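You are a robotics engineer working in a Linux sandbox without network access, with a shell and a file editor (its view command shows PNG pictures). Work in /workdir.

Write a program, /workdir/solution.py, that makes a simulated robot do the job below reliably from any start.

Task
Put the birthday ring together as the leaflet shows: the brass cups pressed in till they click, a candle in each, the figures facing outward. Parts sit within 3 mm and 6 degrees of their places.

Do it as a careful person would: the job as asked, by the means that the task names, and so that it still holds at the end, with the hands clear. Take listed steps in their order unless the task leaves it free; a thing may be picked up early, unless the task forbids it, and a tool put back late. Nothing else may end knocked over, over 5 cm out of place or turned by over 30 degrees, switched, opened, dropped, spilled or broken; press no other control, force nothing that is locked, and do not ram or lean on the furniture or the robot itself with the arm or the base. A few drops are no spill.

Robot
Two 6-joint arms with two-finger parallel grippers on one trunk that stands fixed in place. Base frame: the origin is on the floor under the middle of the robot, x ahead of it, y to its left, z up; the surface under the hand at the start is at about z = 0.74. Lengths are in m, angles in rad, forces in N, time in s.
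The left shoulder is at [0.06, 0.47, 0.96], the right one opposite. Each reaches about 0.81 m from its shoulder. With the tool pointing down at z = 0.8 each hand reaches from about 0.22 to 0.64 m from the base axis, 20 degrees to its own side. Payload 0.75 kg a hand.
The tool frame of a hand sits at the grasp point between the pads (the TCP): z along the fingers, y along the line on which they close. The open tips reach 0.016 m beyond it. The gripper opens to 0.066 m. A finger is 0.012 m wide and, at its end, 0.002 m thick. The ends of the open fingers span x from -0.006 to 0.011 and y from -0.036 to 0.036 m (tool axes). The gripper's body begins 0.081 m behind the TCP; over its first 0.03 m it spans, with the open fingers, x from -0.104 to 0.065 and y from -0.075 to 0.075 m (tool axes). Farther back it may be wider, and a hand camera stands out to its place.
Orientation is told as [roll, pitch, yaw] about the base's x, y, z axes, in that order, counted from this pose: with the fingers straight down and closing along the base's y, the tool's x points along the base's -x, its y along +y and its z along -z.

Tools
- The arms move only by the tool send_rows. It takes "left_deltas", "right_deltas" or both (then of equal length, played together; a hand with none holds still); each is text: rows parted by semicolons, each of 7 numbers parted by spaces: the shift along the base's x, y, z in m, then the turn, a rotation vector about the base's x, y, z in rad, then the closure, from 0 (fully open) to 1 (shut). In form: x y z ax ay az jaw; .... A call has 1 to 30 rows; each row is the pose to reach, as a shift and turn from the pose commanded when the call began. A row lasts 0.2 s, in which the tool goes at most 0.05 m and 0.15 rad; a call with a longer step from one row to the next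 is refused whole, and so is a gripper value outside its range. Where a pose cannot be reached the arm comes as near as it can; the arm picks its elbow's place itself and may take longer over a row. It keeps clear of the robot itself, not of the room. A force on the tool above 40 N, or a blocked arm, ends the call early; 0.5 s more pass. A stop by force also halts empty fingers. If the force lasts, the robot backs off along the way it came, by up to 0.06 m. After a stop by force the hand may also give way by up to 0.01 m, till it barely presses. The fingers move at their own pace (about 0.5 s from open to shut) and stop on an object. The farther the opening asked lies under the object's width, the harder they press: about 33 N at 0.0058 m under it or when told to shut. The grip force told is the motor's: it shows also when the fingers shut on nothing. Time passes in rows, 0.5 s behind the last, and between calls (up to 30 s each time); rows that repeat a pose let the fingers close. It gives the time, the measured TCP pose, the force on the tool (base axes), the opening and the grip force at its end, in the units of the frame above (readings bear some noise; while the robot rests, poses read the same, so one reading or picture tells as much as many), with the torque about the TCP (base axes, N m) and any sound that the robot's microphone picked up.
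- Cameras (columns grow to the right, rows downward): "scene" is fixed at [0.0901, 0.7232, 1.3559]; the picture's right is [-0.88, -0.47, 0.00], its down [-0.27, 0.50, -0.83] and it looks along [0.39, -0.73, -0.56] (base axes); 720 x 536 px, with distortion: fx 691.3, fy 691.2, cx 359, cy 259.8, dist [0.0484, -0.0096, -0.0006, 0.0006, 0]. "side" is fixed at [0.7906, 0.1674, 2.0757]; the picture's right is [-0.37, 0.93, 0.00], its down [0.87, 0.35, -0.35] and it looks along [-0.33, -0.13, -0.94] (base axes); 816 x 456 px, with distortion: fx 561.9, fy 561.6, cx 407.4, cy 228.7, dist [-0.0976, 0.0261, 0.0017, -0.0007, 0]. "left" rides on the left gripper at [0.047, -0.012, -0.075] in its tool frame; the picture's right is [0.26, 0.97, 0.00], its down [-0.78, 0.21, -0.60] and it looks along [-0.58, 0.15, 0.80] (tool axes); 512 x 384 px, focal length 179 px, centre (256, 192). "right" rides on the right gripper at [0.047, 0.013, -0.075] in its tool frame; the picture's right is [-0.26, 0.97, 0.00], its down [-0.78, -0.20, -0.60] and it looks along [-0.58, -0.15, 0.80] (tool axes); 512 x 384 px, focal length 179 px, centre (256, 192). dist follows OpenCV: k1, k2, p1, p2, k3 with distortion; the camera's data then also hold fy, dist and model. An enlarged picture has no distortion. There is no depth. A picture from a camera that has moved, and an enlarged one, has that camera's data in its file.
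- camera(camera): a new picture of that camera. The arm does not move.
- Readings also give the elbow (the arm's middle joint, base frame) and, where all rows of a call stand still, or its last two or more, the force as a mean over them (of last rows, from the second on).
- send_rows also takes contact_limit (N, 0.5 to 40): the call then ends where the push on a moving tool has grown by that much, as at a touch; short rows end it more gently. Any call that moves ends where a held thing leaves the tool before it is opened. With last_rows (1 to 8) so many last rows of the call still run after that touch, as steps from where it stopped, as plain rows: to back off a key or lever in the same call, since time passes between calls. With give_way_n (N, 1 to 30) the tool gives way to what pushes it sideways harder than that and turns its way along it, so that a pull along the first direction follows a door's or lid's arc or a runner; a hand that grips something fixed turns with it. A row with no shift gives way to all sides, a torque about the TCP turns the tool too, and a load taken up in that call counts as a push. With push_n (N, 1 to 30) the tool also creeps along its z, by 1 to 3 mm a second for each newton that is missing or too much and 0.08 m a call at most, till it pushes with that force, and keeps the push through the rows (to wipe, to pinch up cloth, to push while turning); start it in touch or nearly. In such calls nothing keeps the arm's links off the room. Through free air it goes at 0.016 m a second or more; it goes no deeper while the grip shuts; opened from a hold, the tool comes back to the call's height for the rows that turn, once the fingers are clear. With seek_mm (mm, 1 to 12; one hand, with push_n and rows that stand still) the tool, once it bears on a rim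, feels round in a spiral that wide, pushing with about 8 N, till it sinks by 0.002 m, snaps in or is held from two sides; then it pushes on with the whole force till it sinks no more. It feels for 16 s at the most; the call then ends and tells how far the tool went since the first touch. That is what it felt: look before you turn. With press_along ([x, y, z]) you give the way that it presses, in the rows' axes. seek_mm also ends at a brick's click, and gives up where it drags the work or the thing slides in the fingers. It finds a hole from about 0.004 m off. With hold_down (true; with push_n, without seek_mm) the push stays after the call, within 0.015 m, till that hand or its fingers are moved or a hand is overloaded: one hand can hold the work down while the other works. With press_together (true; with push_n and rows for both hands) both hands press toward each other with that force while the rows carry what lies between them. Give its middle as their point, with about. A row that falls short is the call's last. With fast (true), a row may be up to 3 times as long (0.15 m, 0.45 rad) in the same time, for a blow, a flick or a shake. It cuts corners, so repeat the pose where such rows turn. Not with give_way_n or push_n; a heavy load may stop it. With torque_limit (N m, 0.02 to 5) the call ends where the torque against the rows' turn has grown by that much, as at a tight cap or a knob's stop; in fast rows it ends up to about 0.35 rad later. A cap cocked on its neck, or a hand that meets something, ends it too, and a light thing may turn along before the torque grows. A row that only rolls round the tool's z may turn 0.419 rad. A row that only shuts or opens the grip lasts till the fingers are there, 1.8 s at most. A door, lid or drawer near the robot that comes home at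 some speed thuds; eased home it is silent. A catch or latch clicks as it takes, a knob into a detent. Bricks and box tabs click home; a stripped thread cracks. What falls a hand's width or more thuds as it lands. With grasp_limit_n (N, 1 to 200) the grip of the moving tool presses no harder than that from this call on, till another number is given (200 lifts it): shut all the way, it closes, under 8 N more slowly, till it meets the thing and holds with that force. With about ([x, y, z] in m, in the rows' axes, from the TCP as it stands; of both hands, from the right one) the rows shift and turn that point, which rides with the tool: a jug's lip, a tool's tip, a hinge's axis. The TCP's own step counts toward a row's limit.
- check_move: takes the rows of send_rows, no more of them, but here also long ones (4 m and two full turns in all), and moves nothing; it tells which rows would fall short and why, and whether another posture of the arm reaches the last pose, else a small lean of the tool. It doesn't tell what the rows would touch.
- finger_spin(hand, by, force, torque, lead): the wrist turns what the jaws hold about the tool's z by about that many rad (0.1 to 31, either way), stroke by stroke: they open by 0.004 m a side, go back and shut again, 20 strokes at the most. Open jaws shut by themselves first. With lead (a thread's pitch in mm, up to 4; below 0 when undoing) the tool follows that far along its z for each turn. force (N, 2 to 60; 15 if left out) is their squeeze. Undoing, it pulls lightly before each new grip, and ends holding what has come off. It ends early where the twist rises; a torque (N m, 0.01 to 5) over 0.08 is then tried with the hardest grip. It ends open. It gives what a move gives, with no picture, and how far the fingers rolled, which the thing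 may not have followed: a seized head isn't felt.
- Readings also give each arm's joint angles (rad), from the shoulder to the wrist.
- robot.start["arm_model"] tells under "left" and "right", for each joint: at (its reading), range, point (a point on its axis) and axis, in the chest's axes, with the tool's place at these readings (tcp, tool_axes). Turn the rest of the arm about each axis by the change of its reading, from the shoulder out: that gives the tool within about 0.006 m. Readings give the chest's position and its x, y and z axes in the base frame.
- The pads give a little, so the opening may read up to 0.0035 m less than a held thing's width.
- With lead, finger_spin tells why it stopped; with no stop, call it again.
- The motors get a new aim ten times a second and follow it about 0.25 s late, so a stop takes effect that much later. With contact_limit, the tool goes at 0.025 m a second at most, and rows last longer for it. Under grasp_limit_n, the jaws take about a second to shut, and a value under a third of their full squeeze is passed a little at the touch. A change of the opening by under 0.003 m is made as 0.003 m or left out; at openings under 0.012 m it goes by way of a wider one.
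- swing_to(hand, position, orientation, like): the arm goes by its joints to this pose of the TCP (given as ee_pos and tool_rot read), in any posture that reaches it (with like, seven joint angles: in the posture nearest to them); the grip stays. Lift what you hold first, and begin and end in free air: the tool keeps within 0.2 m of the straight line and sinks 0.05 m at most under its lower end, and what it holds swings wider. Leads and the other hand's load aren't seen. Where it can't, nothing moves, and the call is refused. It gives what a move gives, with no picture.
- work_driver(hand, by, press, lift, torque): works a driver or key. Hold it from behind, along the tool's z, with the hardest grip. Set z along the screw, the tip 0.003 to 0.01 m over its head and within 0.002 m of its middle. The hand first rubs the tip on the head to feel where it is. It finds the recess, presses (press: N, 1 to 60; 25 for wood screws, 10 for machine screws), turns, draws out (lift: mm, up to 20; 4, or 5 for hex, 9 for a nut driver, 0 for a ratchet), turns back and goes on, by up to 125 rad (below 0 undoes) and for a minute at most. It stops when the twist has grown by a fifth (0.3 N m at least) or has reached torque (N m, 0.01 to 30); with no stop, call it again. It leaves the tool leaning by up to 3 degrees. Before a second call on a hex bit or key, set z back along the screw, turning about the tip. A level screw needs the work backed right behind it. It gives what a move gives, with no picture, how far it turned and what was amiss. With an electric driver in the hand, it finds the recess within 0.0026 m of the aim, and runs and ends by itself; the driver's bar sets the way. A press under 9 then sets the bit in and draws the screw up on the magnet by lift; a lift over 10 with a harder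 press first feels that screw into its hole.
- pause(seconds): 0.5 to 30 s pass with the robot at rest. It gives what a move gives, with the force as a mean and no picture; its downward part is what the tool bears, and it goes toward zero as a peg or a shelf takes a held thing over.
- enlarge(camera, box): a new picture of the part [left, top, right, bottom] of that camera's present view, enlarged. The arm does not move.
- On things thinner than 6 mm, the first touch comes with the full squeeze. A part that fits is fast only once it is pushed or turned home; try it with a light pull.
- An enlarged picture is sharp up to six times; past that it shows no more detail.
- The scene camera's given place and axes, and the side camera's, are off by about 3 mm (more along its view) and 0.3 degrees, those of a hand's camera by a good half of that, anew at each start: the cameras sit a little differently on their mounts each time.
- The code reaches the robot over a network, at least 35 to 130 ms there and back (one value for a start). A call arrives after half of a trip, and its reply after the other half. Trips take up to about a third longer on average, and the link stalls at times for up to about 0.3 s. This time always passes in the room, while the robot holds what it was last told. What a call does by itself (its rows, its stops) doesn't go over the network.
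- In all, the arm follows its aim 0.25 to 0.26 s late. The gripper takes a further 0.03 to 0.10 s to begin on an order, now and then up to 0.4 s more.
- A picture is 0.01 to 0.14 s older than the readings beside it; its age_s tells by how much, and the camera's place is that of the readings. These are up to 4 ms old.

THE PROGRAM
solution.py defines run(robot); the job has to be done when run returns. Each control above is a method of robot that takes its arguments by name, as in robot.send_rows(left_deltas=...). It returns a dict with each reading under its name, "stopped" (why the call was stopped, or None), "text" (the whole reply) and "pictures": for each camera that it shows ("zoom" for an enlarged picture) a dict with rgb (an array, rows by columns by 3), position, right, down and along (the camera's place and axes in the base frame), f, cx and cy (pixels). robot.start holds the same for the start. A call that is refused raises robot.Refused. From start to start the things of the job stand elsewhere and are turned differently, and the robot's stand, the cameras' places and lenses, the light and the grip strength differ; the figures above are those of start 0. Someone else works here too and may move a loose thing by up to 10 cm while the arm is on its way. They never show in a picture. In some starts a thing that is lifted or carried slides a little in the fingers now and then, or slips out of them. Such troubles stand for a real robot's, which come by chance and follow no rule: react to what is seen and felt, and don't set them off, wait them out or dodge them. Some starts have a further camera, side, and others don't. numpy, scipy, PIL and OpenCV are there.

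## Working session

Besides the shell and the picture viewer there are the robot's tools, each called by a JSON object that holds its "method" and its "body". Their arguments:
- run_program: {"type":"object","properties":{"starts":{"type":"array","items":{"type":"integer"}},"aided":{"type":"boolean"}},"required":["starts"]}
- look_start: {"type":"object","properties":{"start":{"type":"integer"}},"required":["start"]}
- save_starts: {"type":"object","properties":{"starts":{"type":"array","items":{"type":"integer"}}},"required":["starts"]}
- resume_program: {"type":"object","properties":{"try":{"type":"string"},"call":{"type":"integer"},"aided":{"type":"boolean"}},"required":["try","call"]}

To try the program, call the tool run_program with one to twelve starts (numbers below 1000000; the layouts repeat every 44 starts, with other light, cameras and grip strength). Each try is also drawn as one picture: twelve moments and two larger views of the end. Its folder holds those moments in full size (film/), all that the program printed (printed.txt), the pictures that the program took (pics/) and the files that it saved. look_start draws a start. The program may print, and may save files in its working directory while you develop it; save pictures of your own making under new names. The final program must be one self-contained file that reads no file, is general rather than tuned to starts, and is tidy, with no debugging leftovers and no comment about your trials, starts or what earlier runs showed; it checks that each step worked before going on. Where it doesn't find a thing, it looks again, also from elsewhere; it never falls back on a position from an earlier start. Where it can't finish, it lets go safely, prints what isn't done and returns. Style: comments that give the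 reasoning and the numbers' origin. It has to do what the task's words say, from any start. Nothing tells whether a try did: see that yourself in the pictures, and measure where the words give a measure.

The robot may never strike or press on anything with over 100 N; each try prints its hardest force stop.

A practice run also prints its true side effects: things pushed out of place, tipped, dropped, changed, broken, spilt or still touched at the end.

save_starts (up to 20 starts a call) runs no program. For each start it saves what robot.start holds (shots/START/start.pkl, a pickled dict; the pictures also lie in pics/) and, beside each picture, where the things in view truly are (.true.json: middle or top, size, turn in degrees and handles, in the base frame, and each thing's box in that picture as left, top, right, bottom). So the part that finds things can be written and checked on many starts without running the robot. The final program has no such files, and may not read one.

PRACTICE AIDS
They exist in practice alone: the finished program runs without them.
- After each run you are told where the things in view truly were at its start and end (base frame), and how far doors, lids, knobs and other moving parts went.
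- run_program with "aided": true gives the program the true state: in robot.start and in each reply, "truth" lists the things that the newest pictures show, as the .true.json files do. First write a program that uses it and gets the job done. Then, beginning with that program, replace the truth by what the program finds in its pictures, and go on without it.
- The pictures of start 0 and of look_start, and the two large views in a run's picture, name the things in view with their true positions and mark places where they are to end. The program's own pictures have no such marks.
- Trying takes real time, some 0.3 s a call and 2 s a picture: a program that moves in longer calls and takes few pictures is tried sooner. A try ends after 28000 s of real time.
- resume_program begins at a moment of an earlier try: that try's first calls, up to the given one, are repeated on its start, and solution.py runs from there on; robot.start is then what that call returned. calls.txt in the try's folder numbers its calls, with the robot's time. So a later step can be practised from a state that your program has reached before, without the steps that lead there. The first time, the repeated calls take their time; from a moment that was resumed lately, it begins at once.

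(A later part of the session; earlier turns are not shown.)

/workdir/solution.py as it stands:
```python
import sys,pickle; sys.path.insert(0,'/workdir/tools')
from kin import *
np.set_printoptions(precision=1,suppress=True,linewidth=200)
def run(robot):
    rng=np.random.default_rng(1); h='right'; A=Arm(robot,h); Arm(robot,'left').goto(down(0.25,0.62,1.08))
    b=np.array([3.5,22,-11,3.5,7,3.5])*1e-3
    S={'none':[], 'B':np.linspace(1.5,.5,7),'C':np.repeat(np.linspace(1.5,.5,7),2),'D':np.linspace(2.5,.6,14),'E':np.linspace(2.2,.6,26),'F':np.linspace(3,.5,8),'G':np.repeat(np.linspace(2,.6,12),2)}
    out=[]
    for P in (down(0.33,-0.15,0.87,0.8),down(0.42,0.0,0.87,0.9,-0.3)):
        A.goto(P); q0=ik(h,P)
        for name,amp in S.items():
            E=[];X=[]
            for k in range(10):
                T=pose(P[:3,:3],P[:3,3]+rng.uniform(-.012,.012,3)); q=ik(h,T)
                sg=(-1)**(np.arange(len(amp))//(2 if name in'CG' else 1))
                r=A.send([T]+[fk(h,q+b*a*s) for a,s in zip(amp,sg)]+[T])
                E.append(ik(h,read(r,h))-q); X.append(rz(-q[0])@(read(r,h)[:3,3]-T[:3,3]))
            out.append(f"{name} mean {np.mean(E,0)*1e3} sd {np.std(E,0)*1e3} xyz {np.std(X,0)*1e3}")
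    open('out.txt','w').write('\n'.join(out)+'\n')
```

{"method": "run_program", "body": {"starts": [0,29]}}

```text
start 0: the program crashed; ended at 436 s after 124 calls; force stops 0; side effects: none; picture: runs/009_start0/film.png
truly, at the start (base frame, m): ring quarter middle [0.537, 0.026, 0.749], turned -174.0 degrees; ring quarter middle [0.508, 0.255, 0.749], turned -63.0 degrees; ring quarter middle [0.338, -0.029, 0.749], turned 105.0 degrees; ring quarter middle [0.32, 0.249, 0.749], turned 37.0 degrees; birthday candle middle [0.562, -0.109, 0.785], turned 180.0 degrees; birthday candle middle [0.562, -0.148, 0.785], turned 180.0 degrees; birthday candle middle [0.562, -0.187, 0.785], turned 180.0 degrees; birthday candle middle [0.562, -0.226, 0.785], turned 180.0 degrees; birthday candle middle [0.562, -0.265, 0.785], turned 180.0 degrees; heart figure middle [0.348, -0.146, 0.764], turned 26.0 degrees; flower figure middle [0.517, -0.357, 0.768], turned 3.0 degrees; five figure middle [0.476, -0.051, 0.771], turned -64.0 degrees; brass candle cup middle [0.44, 0.129, 0.752], turned 69.0 degrees; brass candle cup middle [0.364, 0.139, 0.752], turned -6.0 degrees; brass candle cup middle [0.271, -0.258, 0.752], turned 144.0 degrees; brass candle cup middle [0.371, -0.336, 0.752], turned -170.0 degrees
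truly, at the end (base frame, m): ring quarter middle [0.537, 0.026, 0.749], turned -174.0 degrees; ring quarter middle [0.508, 0.255, 0.749], turned -63.0 degrees; ring quarter middle [0.338, -0.029, 0.749], turned 105.0 degrees; ring quarter middle [0.32, 0.249, 0.749], turned 37.0 degrees; birthday candle middle [0.562, -0.109, 0.785], turned 180.0 degrees; birthday candle middle [0.562, -0.148, 0.785], turned 180.0 degrees; birthday candle middle [0.562, -0.187, 0.785], turned 180.0 degrees; birthday candle middle [0.562, -0.226, 0.785], turned 180.0 degrees; birthday candle middle [0.562, -0.265, 0.785], turned 180.0 degrees; heart figure middle [0.348, -0.146, 0.764], turned 26.0 degrees; flower figure middle [0.517, -0.357, 0.768], turned 3.0 degrees; five figure middle [0.476, -0.051, 0.771], turned -64.0 degrees; brass candle cup middle [0.44, 0.129, 0.752], turned 69.0 degrees; brass candle cup middle [0.364, 0.139, 0.752], turned -6.0 degrees; brass candle cup middle [0.271, -0.258, 0.752], turned 144.0 degrees; brass candle cup middle [0.371, -0.336, 0.752], turned -170.0 degrees
Traceback (most recent call last):
  File "solution.py", line 16, in run
    r=A.send([T]+[fk(h,q+b*a*s) for a,s in zip(amp,sg)]+[T])
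  File "/workdir/tools/kin.py", line 34, in send
    r=s.r.send_rows(**{s.h+'_deltas':"; ".join(row(s.cmd,T,s.jaw) for T in Ts)},**k); s.cmd=Ts[-1]; s.last=r
Refused: row 3 steps farther than a row can; nothing moved

start 29: the program crashed; ended at 430 s after 124 calls; force stops 0; side effects: none; picture: runs/009_start29/film.png
truly, at the start (base frame, m): ring quarter middle [0.47, -0.054, 0.749], turned 8.0 degrees; ring quarter middle [0.472, 0.058, 0.749], turned -16.0 degrees; ring quarter middle [0.234, 0.082, 0.749], turned -86.0 degrees; ring quarter middle [0.351, 0.221, 0.749], turned -177.0 degrees; birthday candle middle [0.505, -0.162, 0.785], turned -178.0 degrees; birthday candle middle [0.507, -0.201, 0.785], turned -178.0 degrees; birthday candle middle [0.508, -0.24, 0.785], turned -178.0 degrees; birthday candle middle [0.51, -0.279, 0.785], turned -178.0 degrees; birthday candle middle [0.512, -0.318, 0.785], turned -178.0 degrees; heart figure middle [0.225, -0.069, 0.764], turned 77.0 degrees; flower figure middle [0.276, -0.185, 0.768], turned -178.0 degrees; five figure middle [0.262, -0.244, 0.771], turned -142.0 degrees; brass candle cup middle [0.329, -0.176, 0.752], turned 16.0 degrees; brass candle cup middle [0.326, -0.249, 0.752], turned -173.0 degrees; brass candle cup middle [0.353, 0.134, 0.752], turned 42.0 degrees; brass candle cup middle [0.29, -0.069, 0.752], turned 5.0 degrees
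truly, at the end (base frame, m): ring quarter middle [0.47, -0.054, 0.749], turned 8.0 degrees; ring quarter middle [0.472, 0.058, 0.749], turned -16.0 degrees; ring quarter middle [0.234, 0.082, 0.749], turned -86.0 degrees; ring quarter middle [0.351, 0.221, 0.749], turned -177.0 degrees; birthday candle middle [0.505, -0.162, 0.785], turned -178.0 degrees; birthday candle middle [0.507, -0.201, 0.785], turned -178.0 degrees; birthday candle middle [0.508, -0.24, 0.785], turned -178.0 degrees; birthday candle middle [0.51, -0.279, 0.785], turned -178.0 degrees; birthday candle middle [0.512, -0.318, 0.785], turned -178.0 degrees; heart figure middle [0.225, -0.069, 0.764], turned 77.0 degrees; flower figure middle [0.276, -0.185, 0.768], turned -178.0 degrees; five figure middle [0.262, -0.244, 0.771], turned -142.0 degrees; brass candle cup middle [0.329, -0.176, 0.752], turned 16.0 degrees; brass candle cup middle [0.326, -0.249, 0.752], turned -173.0 degrees; brass candle cup middle [0.353, 0.134, 0.752], turned 42.0 degrees; brass candle cup middle [0.29, -0.069, 0.752], turned 5.0 degrees
Traceback (most recent call last):
  File "solution.py", line 16, in run
    r=A.send([T]+[fk(h,q+b*a*s) for a,s in zip(amp,sg)]+[T])
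  File "/workdir/tools/kin.py", line 34, in send
    r=s.r.send_rows(**{s.h+'_deltas':"; ".join(row(s.cmd,T,s.jaw) for T in Ts)},**k); s.cmd=Ts[-1]; s.last=r
Refused: row 3 steps farther than a row can; nothing moved
```

```bash
cd /workdir; cat runs/009*/out.txt
```

```text
cat: 'runs/009*/out.txt': No such file or directory
```

```bash
cd /workdir && ls && wc -l src/* tools/* && cat solution.py
```

```text
calib.pkl
pics
runs
shots
solution.py
src
start0
tools
    107 src/a_geometry.py
    112 src/b_shapes.py
    272 src/c_vision.py
      0 tools/__pycache__
     38 tools/calib_data.py
     26 tools/calib_fit.py
     21 tools/dbg.py
     82 tools/kin.py
     15 tools/mont.py
      7 tools/truth.py
    680 totalwc: tools/__pycache__: Is a directory
```

```bash
cd /workdir && cat src/a_geometry.py src/b_shapes.py
```

```text
import cv2
import numpy as np
from scipy import ndimage

MM = 1e-3
DEG = np.pi / 180
TABLE = 0.74                       # height of the table top, from the robot's data sheet
UP = np.array([0.0, 0.0, 1.0])
DOWN = np.diag([-1.0, 1.0, -1.0])  # tool axes with the fingers straight down


# ---------------------------------------------------------------- poses

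def turn(vector):
    """Rotation matrix of a rotation vector."""
    return cv2.Rodrigues(np.asarray(vector, float))[0]


def turn_vector(R):
    """Rotation vector of a rotation matrix."""
    axis = 0.5 * np.array([R[2, 1] - R[1, 2], R[0, 2] - R[2, 0], R[1, 0] - R[0, 1]])
    sine, cosine = np.linalg.norm(axis), 0.5 * (np.trace(R) - 1)
    if cosine < -0.99:
        return cv2.Rodrigues(np.ascontiguousarray(R))[0].ravel()
    return axis * (np.arctan2(sine, cosine) / sine if sine > 1e-12 else 1.0)


def rot_x(a):
    c, s = np.cos(a), np.sin(a)
    return np.array([[1, 0, 0], [0, c, -s], [0, s, c]])


def rot_y(a):
    c, s = np.cos(a), np.sin(a)
    return np.array([[c, 0, s], [0, 1, 0], [-s, 0, c]])


def rot_z(a):
    c, s = np.cos(a), np.sin(a)
    return np.array([[c, -s, 0], [s, c, 0], [0, 0, 1]])


def pose(R=None, p=(0, 0, 0)):
    T = np.eye(4)
    if R is not None:
        T[:3, :3] = R
    T[:3, 3] = p
    return T


def inverse(T):
    return pose(T[:3, :3].T, -T[:3, :3].T @ T[:3, 3])


def apply(T, points):
    return np.asarray(points) @ T[:3, :3].T + T[:3, 3]


def shifted(T, shift):
    return pose(T[:3, :3], T[:3, 3] + shift)


def nudged(T, step):
    """T moved by a shift and a turn about its own origin, both in base axes."""
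    return pose(turn(step[3:]) @ T[:3, :3], T[:3, 3] + step[:3])


def difference(T, origin):
    """The step for which nudged(origin, step) is T."""
    return np.r_[T[:3, 3] - origin[:3, 3], turn_vector(T[:3, :3] @ origin[:3, :3].T)]


def flat(x, y, yaw=0.0, z=TABLE):
    return pose(rot_z(yaw), (x, y, z))


def yaw_of(T):
    return np.arctan2(T[1, 0], T[0, 0])


def lean_of(T):
    """Angle between a thing's own z axis and the vertical."""
    return np.arccos(np.clip(T[2, 2], -1, 1))


def wrap(angle):
    return (angle + np.pi) % (2 * np.pi) - np.pi


def unit(v):
    return v / np.maximum(np.linalg.norm(v, axis=-1, keepdims=True), 1e-12)


def norm(v):
    return np.linalg.norm(v, axis=-1)


def cross(a, b):
    return np.stack([a[..., 1] * b[..., 2] - a[..., 2] * b[..., 1],
                     a[..., 2] * b[..., 0] - a[..., 0] * b[..., 2],
                     a[..., 0] * b[..., 1] - a[..., 1] * b[..., 0]], -1)


def aligning(a, b):
    """The smallest rotation that takes the direction a to the direction b."""
    axis = cross(a, b)
    return turn(unit(axis) * np.arctan2(norm(axis), a @ b))
from a_geometry import *


# ---------------------------------------------------------------- shapes of the parts
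# All sizes were measured in enlarged pictures of the parts. A part's origin lies under its
# middle, with z up. A quarter has y outward and its knob at +x; a figure's front faces -y.

class Solid:
    """A closed surface through a stack of rings, each running counter-clockwise."""

    def __init__(self, rings, colour):
        self.colour = colour
        self.rings = a = np.asarray(rings, float) * MM
        b = np.roll(a, -1, 1)
        self.quads = np.stack([a[:-1], b[:-1], b[1:], a[1:]], 2)
        caps = [np.broadcast_to(sign * cross(a[i], b[i]).sum(0), a[:1].shape)
                for i, sign in ((0, -1), (-1, 1))]
        self.normals = unit(np.concatenate([caps[0], cross(b[1:] - a[:-1], a[1:] - b[:-1]), caps[1]]))
        self.middles = np.concatenate([a[:1], self.quads.mean(2), a[-1:]])

    def facing(self, eye):
        return ((eye - self.middles) * self.normals).sum(-1) > 0

    def contour(self, eye):
        """The edges between faces turned to the eye and faces turned away, solid on the left."""
        front = self.facing(eye)
        a, b = self.rings, np.roll(self.rings, -1, 1)
        above, below = front[1:] & ~front[:-1], front[:-1] & ~front[1:]
        side, before = front[1:-1], np.roll(front[1:-1], 1, 1)
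        rising, falling = before & ~side, side & ~before
        return (np.concatenate([a[above], b[below], a[:-1][rising], a[1:][falling]]),
                np.concatenate([b[above], a[below], a[1:][rising], a[:-1][falling]]))


def arc(x, y, radius, start, end, count):
    angle = np.linspace(start, end, count) * DEG
    return np.c_[x + radius * np.cos(angle), y + radius * np.sin(angle)]


def lathe(profile, colour):
    circle = arc(0, 0, 1, 0, 360, 33)[:-1]
    return Solid([np.c_[circle * r, np.full(len(circle), z)] for r, z in profile], colour)


def plate(outline, colour):
    """A figure's plate: its outline in x and z, 12 mm thick."""
    x, z = np.asarray(outline, float).T
    return Solid([np.c_[x, np.full(len(x), y), z] for y in (6.0, -6.0)], colour)


def block(x, y, z, colour):
    corners = np.array([[x[0], y[0]], [x[1], y[0]], [x[1], y[1]], [x[0], y[1]]])
    return Solid([np.c_[corners, np.full(4, h)] for h in z], colour)


RING_RADIUS = 82 * MM              # the circle through the holes; the ring is 44 mm wide
RING_HEIGHT = 18 * MM
HOLES = np.array([[side * RING_RADIUS * np.sin(22.5 * DEG),
                   RING_RADIUS * (np.cos(22.5 * DEG) - 1), RING_HEIGHT] for side in (1, -1)])
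HOLE_RADIUS = 8.25 * MM
CHAMFER = 0.8 * MM                 # on the upper edges of a quarter and of its holes
NEXT_QUARTER = pose(rot_z(np.pi / 2), (-RING_RADIUS, -RING_RADIUS, 0))


def quarter_outline(inset, gap=0.2, knob=7.5, neck=4.5, socket=8.0, slot=5.0, reach=9.0):
    """Outline in mm, drawn in the first quadrant round the ring's centre and then turned."""
    outer, inner, end = 104 - inset, 60 + inset, gap + inset
    knob, neck, socket, slot = knob - inset, neck - inset, socket + inset, slot + inset
    a, b = np.arcsin(end / outer) / DEG, np.arcsin(end / inner) / DEG
    k, s = np.arcsin(neck / knob) / DEG, np.arcsin(slot / socket) / DEG
    points = np.vstack([
        arc(0, 0, outer, a, 90 - a, 31), [[end, 82 + slot]],
        arc(reach, 82, socket, 180 - s, s - 180, 19), [[end, 82 - slot]],
        arc(0, 0, inner, 90 - b, b, 23), [[82 - neck, end]],
        arc(82, -reach, knob, 90 + k, 450 - k, 19), [[82 + neck, end]]])
    return points @ rot_z(45 * DEG)[:2, :2].T - [0, 82]


def quarter_solids(colour):
    return [Solid([np.c_[o, np.full(len(o), z)] for o, z in
                   ((quarter_outline(0), 0), (quarter_outline(0), 17.2), (quarter_outline(0.8), 18))],
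                  colour)]


def heart_outline():
    t = np.linspace(2.4, -2.4, 37)
    return np.c_[20.8 * np.sin(t) ** 3,
                 32.5 + 1.3 * (13 * np.cos(t) - 5 * np.cos(2 * t) - 2 * np.cos(3 * t) - np.cos(4 * t))]


def flower_outline():
    petals = [arc(12.7 * np.cos(a * DEG), 35.6 + 12.7 * np.sin(a * DEG), 8.7, a - 77, a + 77, 9)[:-1]
              for a in (-30, 30, 90, 150, 210)]
    return np.vstack(petals + [[[-8.5, 20.9], [-6.5, 17], [6.5, 17]]])


FIVE_OUTLINE = np.array([
    (7, 16.5), (10, 19.5), (12, 25), (12.5, 32), (12, 40), (10, 45.5), (7, 48), (3, 48.8), (0, 48.3),
    (-2.2, 46.5), (-2.2, 52.6), (11, 52.6), (11, 62), (-11.7, 62), (-12, 36.5), (-2.3, 36.5),
    (-2, 38.5), (0, 40.3), (2.2, 38), (2.2, 25.5), (0, 23.2), (-2.2, 25.5), (-2.3, 32), (-12.5, 32),
    (-12.3, 24), (-10.5, 19.5), (-7, 16.5)])
PEG = [(7, 0), (8, 1), (8, 11), (11, 11), (11, 14.5), (8, 17)]
CUP = [(7, 0), (8, 1), (8, 10), (10, 10), (12.5, 25)]
CANDLE = [(6, 0), (6, 72), (2, 80)]

SOLIDS = {colour: quarter_solids(colour) for colour in ("blue", "green", "yellow", "red")}
SOLIDS.update(cup=[lathe(CUP, "brass")], candle=[lathe(CANDLE, "wax")],
              five=[plate(FIVE_OUTLINE, "purple"), lathe(PEG, "wood")],
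              flower=[plate(flower_outline(), "orange"), lathe(PEG, "wood")],
              heart=[plate(heart_outline(), "pink"), lathe(PEG, "wood")])
QUARTERS = ("blue", "green", "yellow", "red")
FIGURES = ("five", "flower", "heart")
```

```bash
cd /workdir && cat src/c_vision.py tools/kin.py
```

```text
from b_shapes import *


# ---------------------------------------------------------------- pictures

# Hue and strength of each colour in the plane (log R/G, log B/G), with the table as white:
# hue, half width of the hue (degrees), and the strengths between which it is that colour.
COLOURS = {"blue": (134, 22, 0.20, 9), "green": (-138, 25, 0.20, 9), "yellow": (-78, 13, 0.36, 9),
           "red": (-2, 14, 0.36, 9), "brass": (-73, 15, 0.40, 9), "orange": (-48, 13, 0.48, 9),
           "pink": (17, 20, 0.20, 0.62), "purple": (63, 20, 0.22, 9), "wax": (-70, 25, 0.13, 0.55),
           "wood": (-58, 25, 0.16, 0.70)}


def chroma(rgb):
    level = np.log(rgb + 8.0)      # the 8 keeps the grain of dark pixels from counting as colour
    return level[..., 0] - level[..., 1], level[..., 2] - level[..., 1]


def likeness(rgb, colour):
    """How much white-balanced pixels look like a colour, from 0 to 1."""
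    hue, width, weakest, strongest = COLOURS[colour]
    a, b = chroma(rgb)
    strength = np.hypot(a, b)
    off = np.abs(wrap(np.arctan2(b, a) - hue * DEG)) / (width * DEG)
    return (np.clip(2.0 - 1.5 * off, 0, 1) * np.clip((strength / weakest - 0.7) / 0.6, 0, 1)
            * np.clip((1.15 - strength / strongest) / 0.3, 0, 1))


class View:
    """A picture with its camera; T takes camera axes (right, down, along) to the base frame."""

    def __init__(self, picture, white):
        self.T = pose(np.c_[picture["right"], picture["down"], picture["along"]], picture["position"])
        u, _, vt = np.linalg.svd(self.T[:3, :3])
        self.T[:3, :3] = u @ vt
        self.f = picture["f"]
        self.centre = np.array([picture["cx"], picture["cy"]]) - 0.5
        self.raw = np.asarray(picture["rgb"])
        self.size = np.array(self.raw.shape[1::-1])
        self.hidden = np.zeros(self.raw.shape[:2], np.uint8)
        self.balance(white)

    def balance(self, white):
        # Burnt-out pixels have lost the light's colour cast, so they are left as they are.
        rgb = cv2.GaussianBlur(self.raw.astype(np.float32), (0, 0), 0.6)
        burnt = np.clip((rgb.min(2, keepdims=True) - 205) / 45, 0, 1)
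        self.rgb = (rgb / (white + burnt * (1 - white))).astype(np.float32)

    def project(self, points):
        local = (points - self.T[:3, 3]) @ self.T[:3, :3]
        return local[..., :2] / np.maximum(local[..., 2:], 0.003) * self.f + self.centre

    def depth(self, points):
        return (points - self.T[:3, 3]) @ self.T[:3, 2]

    def ray(self, pixels):
        d = (np.asarray(pixels, float) - self.centre) / self.f
        return np.concatenate([d, np.ones_like(d[..., :1])], -1) @ self.T[:3, :3].T

    def on_plane(self, pixels, z):
        d = self.ray(pixels)
        return self.T[:3, 3] + d * ((z - self.T[2, 3]) / np.minimum(d[..., 2:], -1e-3))

    def inside(self, pixels, border=0):
        return ((pixels >= border) & (pixels <= self.size - 1 - border)).all(-1)

    def sample(self, pixels, image=None):
        """The picture's values on a two-dimensional array of pixels."""
        return cv2.remap(self.rgb if image is None else image, pixels.astype(np.float32), None,
                         cv2.INTER_LINEAR, borderMode=cv2.BORDER_REPLICATE)

    def lookup(self, mask, pixels):
        u, v = np.clip(np.rint(pixels), 0, self.size - 1).astype(int).T
        return mask[v, u] > 0

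    def draw(self, solids, T, mask=None):
        """The silhouette of solids at the pose T."""
        mask = np.zeros_like(self.hidden) if mask is None else mask
        eye = apply(inverse(T), self.T[:3, 3])
        for solid in solids:
            front = solid.facing(eye)
            corners = [solid.rings[i][None] for i in (0, -1) if front[i, 0]]
            for faces in corners + [solid.quads[front[1:-1]]]:
                points = apply(T, faces)
                points = points[(self.depth(points) > 0.003).all(-1)]
                pixels = np.rint(np.clip(self.project(points), -3000, 3000) * 8).astype(np.int32)
                for polygon in pixels:
                    cv2.fillPoly(mask, [polygon], 1, shift=3)
        return mask


def table_white(rgb):
    """The light's colour cast, taken from the commonest pale colour in a picture."""
    pixels = rgb[::3, ::3].reshape(-1, 3).astype(np.float32)
    pixels = pixels[(pixels.min(1) > 85) & (pixels.max(1) < 245)]
    if len(pixels) < 200:
        return np.ones(3, np.float32)
    a, b = chroma(pixels)
    near = np.hypot(a - 0.04, b + 0.06) < 0.2
    for _ in range(4):
        if near.sum() < 100:
            return np.ones(3, np.float32)
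        near = np.hypot(a - np.median(a[near]), b - np.median(b[near])) < 0.05
    return np.median(pixels[near] / pixels[near].mean(1, keepdims=True), 0)


# ---------------------------------------------------------------- fitting shapes to pictures

def spread(shift, tilt, axes=np.eye(3)):
    """Information matrix of a pose from its standard deviations along and about some axes."""
    blocks = [axes @ np.diag(1.0 / np.square(np.broadcast_to(s, 3))) @ axes.T for s in (shift, tilt)]
    return np.block([[blocks[0], np.zeros((3, 3))], [np.zeros((3, 3)), blocks[1]]])


class Body:
    """A shape whose pose is being fitted, with what was known of that pose before."""

    def __init__(self, kind, T, prior):
        self.kind, self.T, self.before, self.prior = kind, T.copy(), T.copy(), prior
        self.count = self.matched = 0

    @property
    def score(self):
        """The share of the outline in view that lies on edges of the right colour."""
        return self.matched / max(self.count, 12)


def outline_points(view, body, cover, spacing):
    """Points on a body's outline: places, outward normals in the picture, and their colours."""
    solids = SOLIDS[body.kind]
    eye = apply(inverse(body.T), view.T[:3, 3])
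    own = view.draw(solids, body.T)
    found = []
    for solid in solids:
        a, b = (apply(body.T, ends) for ends in solid.contour(eye))
        keep = (view.depth(a) > 0.01) & (view.depth(b) > 0.01)
        a, b = a[keep], b[keep]
        along = view.project(b) - view.project(a)
        length = np.minimum(norm(along), 300)
        ends = np.cumsum(length)
        if len(ends) == 0 or ends[-1] < spacing:
            continue
        at = np.arange(spacing / 2, ends[-1], max(spacing, ends[-1] / 400))
        edge = np.searchsorted(ends, at)
        points = b[edge] + (a - b)[edge] * ((ends[edge] - at) / length[edge])[:, None]
        normals = unit(along[edge])[:, ::-1] * [-1, 1]
        keep = ~view.lookup(own, view.project(points) + 2.0 * normals)
        found.append((points[keep], normals[keep], solid.colour))
    if body.kind in QUARTERS:
        found += [hole_points(view, body.T, hole, spacing) for hole in HOLES]
    result = []
    for points, normals, colour in found:
        pixels = view.project(points)
        keep = view.inside(pixels, 4) & ~view.lookup(cover, pixels)
        if keep.any():
            result.append((points[keep], normals[keep], colour))
    return result


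def hole_points(view, T, hole, spacing):
    """The rim of a hole's dark bore, which on the near side may hide behind the chamfer."""
    eye = apply(inverse(T), view.T[:3, 3]) - hole
    size = view.f * HOLE_RADIUS / norm(eye)
    if eye[2] < 0.3 * norm(eye) or size < 5 or view.depth(apply(T, hole)) < 0.02:
        return np.zeros((0, 3)), np.zeros((0, 2)), "hole"
    angle = np.linspace(0, 2 * np.pi, int(np.clip(2 * np.pi * size / spacing, 8, 48)), endpoint=False)
    out = np.c_[np.cos(angle), np.sin(angle), 0 * angle]
    upper = (out @ eye - HOLE_RADIUS > eye[2])[:, None]
    local = hole + out * HOLE_RADIUS + np.where(upper, out * CHAMFER, -UP * CHAMFER)
    points = apply(T, local)
    along = view.project(apply(T, local + 0.1 * MM * cross(UP, out))) - view.project(points)
    return points, unit(along)[:, ::-1] * [-1, 1], "hole"


def find_edges(view, pixels, normals, colour, reach):
    """For each outline point, the distance along its normal to the best edge, and its quality."""
    half = 2
    step = max(reach / 24, 1.0)
    count = int(np.ceil(reach / step))
    t = np.arange(-count - half - 1, count + half + 2) * step
    line = pixels[:, None] + t[None, :, None] * normals[:, None]
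    across = (normals[:, ::-1] * [-1, 1])[:, None]
    rgb = (view.sample(line - across) + view.sample(line) + view.sample(line + across)) / 3
    index = np.arange(half + 1, len(t) - half - 1)
    inner, outer = rgb[:, index - half], rgb[:, index + half]
    level = np.log(rgb + 12)
    slope = norm(level[:, index + 1] - level[:, index - 1])
    strength = slope / (slope + 0.12)
    if colour == "hole":
        fits = np.clip((np.log(outer.sum(-1) + 30) - np.log(inner.sum(-1) + 30)) / 0.25, 0, 1)
        quality = strength * fits
    else:
        like = likeness(rgb, colour)
        within = np.maximum(like[:, index - half], like[:, index - half - 1])
        beyond = np.minimum(like[:, index + half], like[:, index + half + 1])
        # Against a background of a like colour only the edge itself tells, so it counts less.
        quality = strength * within * (1 - 0.7 * beyond)
    best = np.argmax(quality * (1 - 0.35 * (t[index] / (count * step)) ** 2), 1)
    rows = np.arange(len(best))
    # The edge lies where the blend from the inner to the outer colour changes fastest.
    blend = (rgb * unit(outer - inner)[rows, best][:, None]).sum(-1)
    rise = np.maximum(np.diff(blend, axis=1), 0)
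    window = index[best][:, None] + np.arange(-half, half)
    weight = rise[rows[:, None], window] ** 2 + 1e-9
    offset = ((t[window] + step / 2) * weight).sum(1) / weight.sum(1)
    return offset, quality[rows, best]


def fit(views, bodies, camera_prior=None, others=(), reaches=(12, 6, 3, 3)):
    """Move the bodies, and the camera if it has a prior, till outlines lie on the edges seen.

    All views come from one place of one camera. The search narrows through reaches (pixels).
    Others are (kind, pose) of things that may stand in front. Returns the information matrix.
    """
    start = views[0].T.copy()
    size = 6 * (len(bodies) + 1)
    for reach in reaches:
        matches = []
        for view in views:
            eye = view.T[:3, 3]
            things = [(b.kind, b.T, b) for b in bodies] + [(kind, T, None) for kind, T in others]
            things.sort(key=lambda thing: nearness(thing[0], thing[1], eye))
            cover = view.hidden.copy()
            for kind, T, body in things:
                if body is not None:
                    for points, normals, colour in outline_points(view, body, cover, 4.0):
                        pixels = view.project(points)
                        offset, quality = find_edges(view, pixels, normals, colour, reach)
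                        matches.append((view, body, apply(inverse(body.T), points), normals,
                                        pixels + offset[:, None] * normals, quality))
                if kind not in QUARTERS or T[2, 3] > TABLE + 4 * MM:
                    cover |= cv2.dilate(view.draw(SOLIDS[kind], T), np.ones((5, 5), np.uint8))
        for softness in (0.6, 0.3, 0.15):
            H, g = np.zeros((size, size)), np.zeros(size)
            H[:6, :6] = np.eye(6) * 1e14 if camera_prior is None else camera_prior
            g[:6] = -H[:6, :6] @ difference(views[0].T, start)
            for i, body in enumerate(bodies):
                k = slice(6 * i + 6, 6 * i + 12)
                H[k, k], g[k] = body.prior, -body.prior @ difference(body.T, body.before)
                body.count = body.matched = 0
            for view, body, local, normals, edges, quality in matches:
                points = apply(body.T, local)
                pixels = view.project(points)
                miss = ((edges - pixels) * normals).sum(1)
                slant = ((pixels - view.centre) * normals).sum(1, keepdims=True)
                push = np.c_[normals * view.f, -slant] @ view.T[:3, :3].T / view.depth(points)[:, None]
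                J = np.c_[-push, -cross(points - view.T[:3, 3], push),
                          push, cross(points - body.T[:3, 3], push)]
                # An edge is good to about a pixel, and a shape to 0.2 mm; neighbours err alike.
                grain = np.hypot(0.7, 0.2 * MM * view.f / view.depth(points))
                scale = np.maximum(grain, softness * reach)
                weight = (np.clip((quality - 0.08) / 0.3, 0, 1) / (1 + (miss / scale) ** 2) ** 2
                          / (2 * scale) ** 2)
                k = np.r_[0:6, 6 * bodies.index(body) + 6 + np.arange(6)]
                H[np.ix_(k, k)] += J.T @ (J * weight[:, None])
                g[k] += J.T @ (weight * miss)
                body.count += len(miss)
                body.matched += int(((np.abs(miss) < 2 * grain) & (quality > 0.15)).sum())
            step = np.linalg.solve(H, g)
            camera = nudged(views[0].T, step[:6])
            for view in views:
                view.T = camera
            for i, body in enumerate(bodies):
                body.T = nudged(body.T, step[6 * i + 6:6 * i + 12])
    return H


def nearness(kind, T, eye):
    """Sorts things from front to back; quarters on the table lie under everything else."""
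    if kind in QUARTERS and T[2, 3] < TABLE + 4 * MM:
        return 10.0
    return norm(T[:2, 3] - eye[:2]) - 5 * max(T[2, 3] - TABLE, 0)
import numpy as np
from scipy.spatial.transform import Rotation as Rot
UP,OFF,FORE,HAND=0.30585,0.19595,0.300,0.1997
DOWN=np.diag([-1.,1,-1])
def rz(a): c,s=np.cos(a),np.sin(a); return np.array([[c,-s,0],[s,c,0],[0,0,1]])
def ry(a): c,s=np.cos(a),np.sin(a); return np.array([[c,0,s],[0,1,0],[-s,0,c]])
def rx(a): c,s=np.cos(a),np.sin(a); return np.array([[1,0,0],[0,c,-s],[0,s,c]])
def pose(R,p): T=np.eye(4); T[:3,:3]=R; T[:3,3]=p; return T
def sgn(h): return 1 if h=='right' else -1
def sh(h): return np.array([0.06,-0.47*sgn(h),0.96])
def fk(h,q,full=False):
    s=sgn(h); A=rz(s*q[0]); o=sh(h)
    e=o+A@ry(q[1]+OFF)@[0,0,UP]; B=A@ry(q[1]+q[2]); w=e+B@[0,0,FORE]
    C=B@rz(s*q[3]); D=C@ry(q[4]); R=D@rz(s*q[5]); p=w+R[:,2]*HAND
    if full:
        ax=[s*A[:,2],A[:,1],A[:,1],s*B[:,2],C[:,1],s*R[:,2]]; pt=[o,o,e,w,w,w]
        return pose(R,p),np.array([np.r_[np.cross(a,p-x),a] for a,x in zip(ax,pt)]).T
    return pose(R,p)
def ik(h,T):
    s=sgn(h); w=T[:3,3]-T[:3,2]*HAND-sh(h); q1=np.arctan2(w[1],w[0]); r=np.hypot(w[0],w[1]); d=np.hypot(r,w[2])
    c=(d*d-UP*UP-FORE*FORE)/(2*UP*FORE)
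    if abs(c)>1: return None
    b=np.arccos(c); a=np.arctan2(r,w[2])-np.arctan2(FORE*np.sin(b),UP+FORE*np.cos(b))
    q2=a-OFF; q3=a+b-q2
    M=(rz(q1)@ry(a+b)).T@T[:3,:3]
    q5=np.arccos(np.clip(M[2,2],-1,1)); q4=np.arctan2(M[1,2],M[0,2]); q6=np.arctan2(M[2,1],-M[2,0])
    return np.array([s*q1,q2,q3,s*q4,q5,s*q6])
def read(r,h): return pose(Rot.from_euler('xyz',r[h+'_tool_rot']).as_matrix()@DOWN,r[h+'_ee_pos'])
def joints(r,h): return np.array(r[h+'_joint angles'])[[0,1,3,4,5,6]]
def row(T0,T,jaw): return " ".join(f"{v:.6f}" for v in np.r_[T[:3,3]-T0[:3,3],Rot.from_matrix(T[:3,:3]@T0[:3,:3].T).as_rotvec(),jaw])
class Arm:
    def __init__(s,robot,h): s.r=robot; s.h=h; s.cmd=read(robot.start,h); s.jaw=0; s.log=[]
    def send(s,Ts,**k):
        r=s.r.send_rows(**{s.h+'_deltas':"; ".join(row(s.cmd,T,s.jaw) for T in Ts)},**k); s.cmd=Ts[-1]; s.last=r
        if r['stopped']: print('STOP',r['stopped'],r[s.h+'_ft_force'],r[s.h+'_joint angles']); s.cmd=read(r,s.h)
        s.log.append(dict(cmd=[ik(s.h,T) for T in Ts],r={a:b for a,b in r.items() if a not in('pictures',)})); return r
    def goto(s,T,step=0.04,**k):
        v=Rot.from_matrix(T[:3,:3]@s.cmd[:3,:3].T).as_rotvec(); d=T[:3,3]-s.cmd[:3,3]
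        n=int(max(np.linalg.norm(d)/step,np.linalg.norm(v)/0.14))+1
        Ts=[pose(Rot.from_rotvec(v*i/n).as_matrix()@s.cmd[:3,:3],s.cmd[:3,3]+d*i/n) for i in range(1,n+1)]
        for i in range(0,n,30): r=s.send(Ts[i:i+30],**k)
        return r
    def jmove(s,q):
        for k in range(3):
            qa=ik(s.h,s.cmd); n=int(max(np.abs(q-qa)[:3].max()/0.06,np.abs(q-qa)[3:].max()/0.07))+1
            Ts=[fk(s.h,qa+(q-qa)*i/n) for i in range(1,n+1)]
            for i in range(0,n,30):
                r=s.send(Ts[i:i+30],fast=True)
                if r['stopped']: break
            else: return r
def down(x,y,z,yaw=0,pitch=0,roll=0): return pose(rz(yaw)@ry(pitch)@rx(roll)@DOWN,[x,y,z])
import json,cv2
def loadpic(f):
    p=json.load(open(f.replace('.png','.json')))
    for k in('position','right','down','along'): p[k]=np.array(p[k])
    p['rgb']=cv2.imread(f)[:,:,::-1].copy(); return p
def proj(p,X):
    d=np.asarray(X)-p['position']; z=d@p['along']
    return np.stack([p['cx']+p['f']*(d@p['right'])/z,p['cy']+p.get('fy',p['f'])*(d@p['down'])/z],-1)
def rect(p,o,ex,ey,w,h,res):
    u,v=np.meshgrid(np.arange(-w/2,w/2,res),np.arange(h/2,-h/2,-res))
    uv=proj(p,np.array(o)+u[...,None]*np.array(ex)+v[...,None]*np.array(ey)).astype(np.float32)
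    return cv2.remap(p['rgb'],uv[...,0]-0.5,uv[...,1]-0.5,cv2.INTER_CUBIC)
def grid(im,w,h,res,step=0.01):
    im=im.copy()
    for x in np.arange(-int(w/2/step),int(w/2/step)+1):
        u=int(round((x*step+w/2)/res)); im[::3,u:u+1]=(0,0,0) if x else (255,255,255)
        cv2.putText(im,str(int(round(x*step*1000))),(u+2,12),0,0.4,(0,0,255),1)
    for y in np.arange(-int(h/2/step),int(h/2/step)+1):
        v=int(round((h/2-y*step)/res)); im[v:v+1,::3]=(0,0,0) if y else (255,255,255)
        cv2.putText(im,str(int(round(y*step*1000))),(2,v-2),0,0.4,(0,0,255),1)
    return im
def projd(p,X):
    d=np.asarray(X)-p['position']; z=d@p['along']; x=(d@p['right'])/z; y=(d@p['down'])/z
    if 'dist' in p:
        k1,k2,p1,p2,k3=p['dist']; r=x*x+y*y; s=1+k1*r+k2*r*r
        x,y=x*s+2*p1*x*y+p2*(r+2*x*x),y*s+p1*(r+2*y*y)+2*p2*x*y
    return np.stack([p['cx']+p['f']*x,p['cy']+p.get('fy',p['f'])*y],-1)
def top(p,res=0.002,z=0.745):
    y,x=np.meshgrid(np.arange(0.6,-0.6,-res),np.arange(0.9,0.1,-res))
    uv=projd(p,np.stack([x,y,x*0+z],-1)).astype(np.float32)
    return cv2.remap(p['rgb'],uv[...,0],uv[...,1],cv2.INTER_LINEAR)
```

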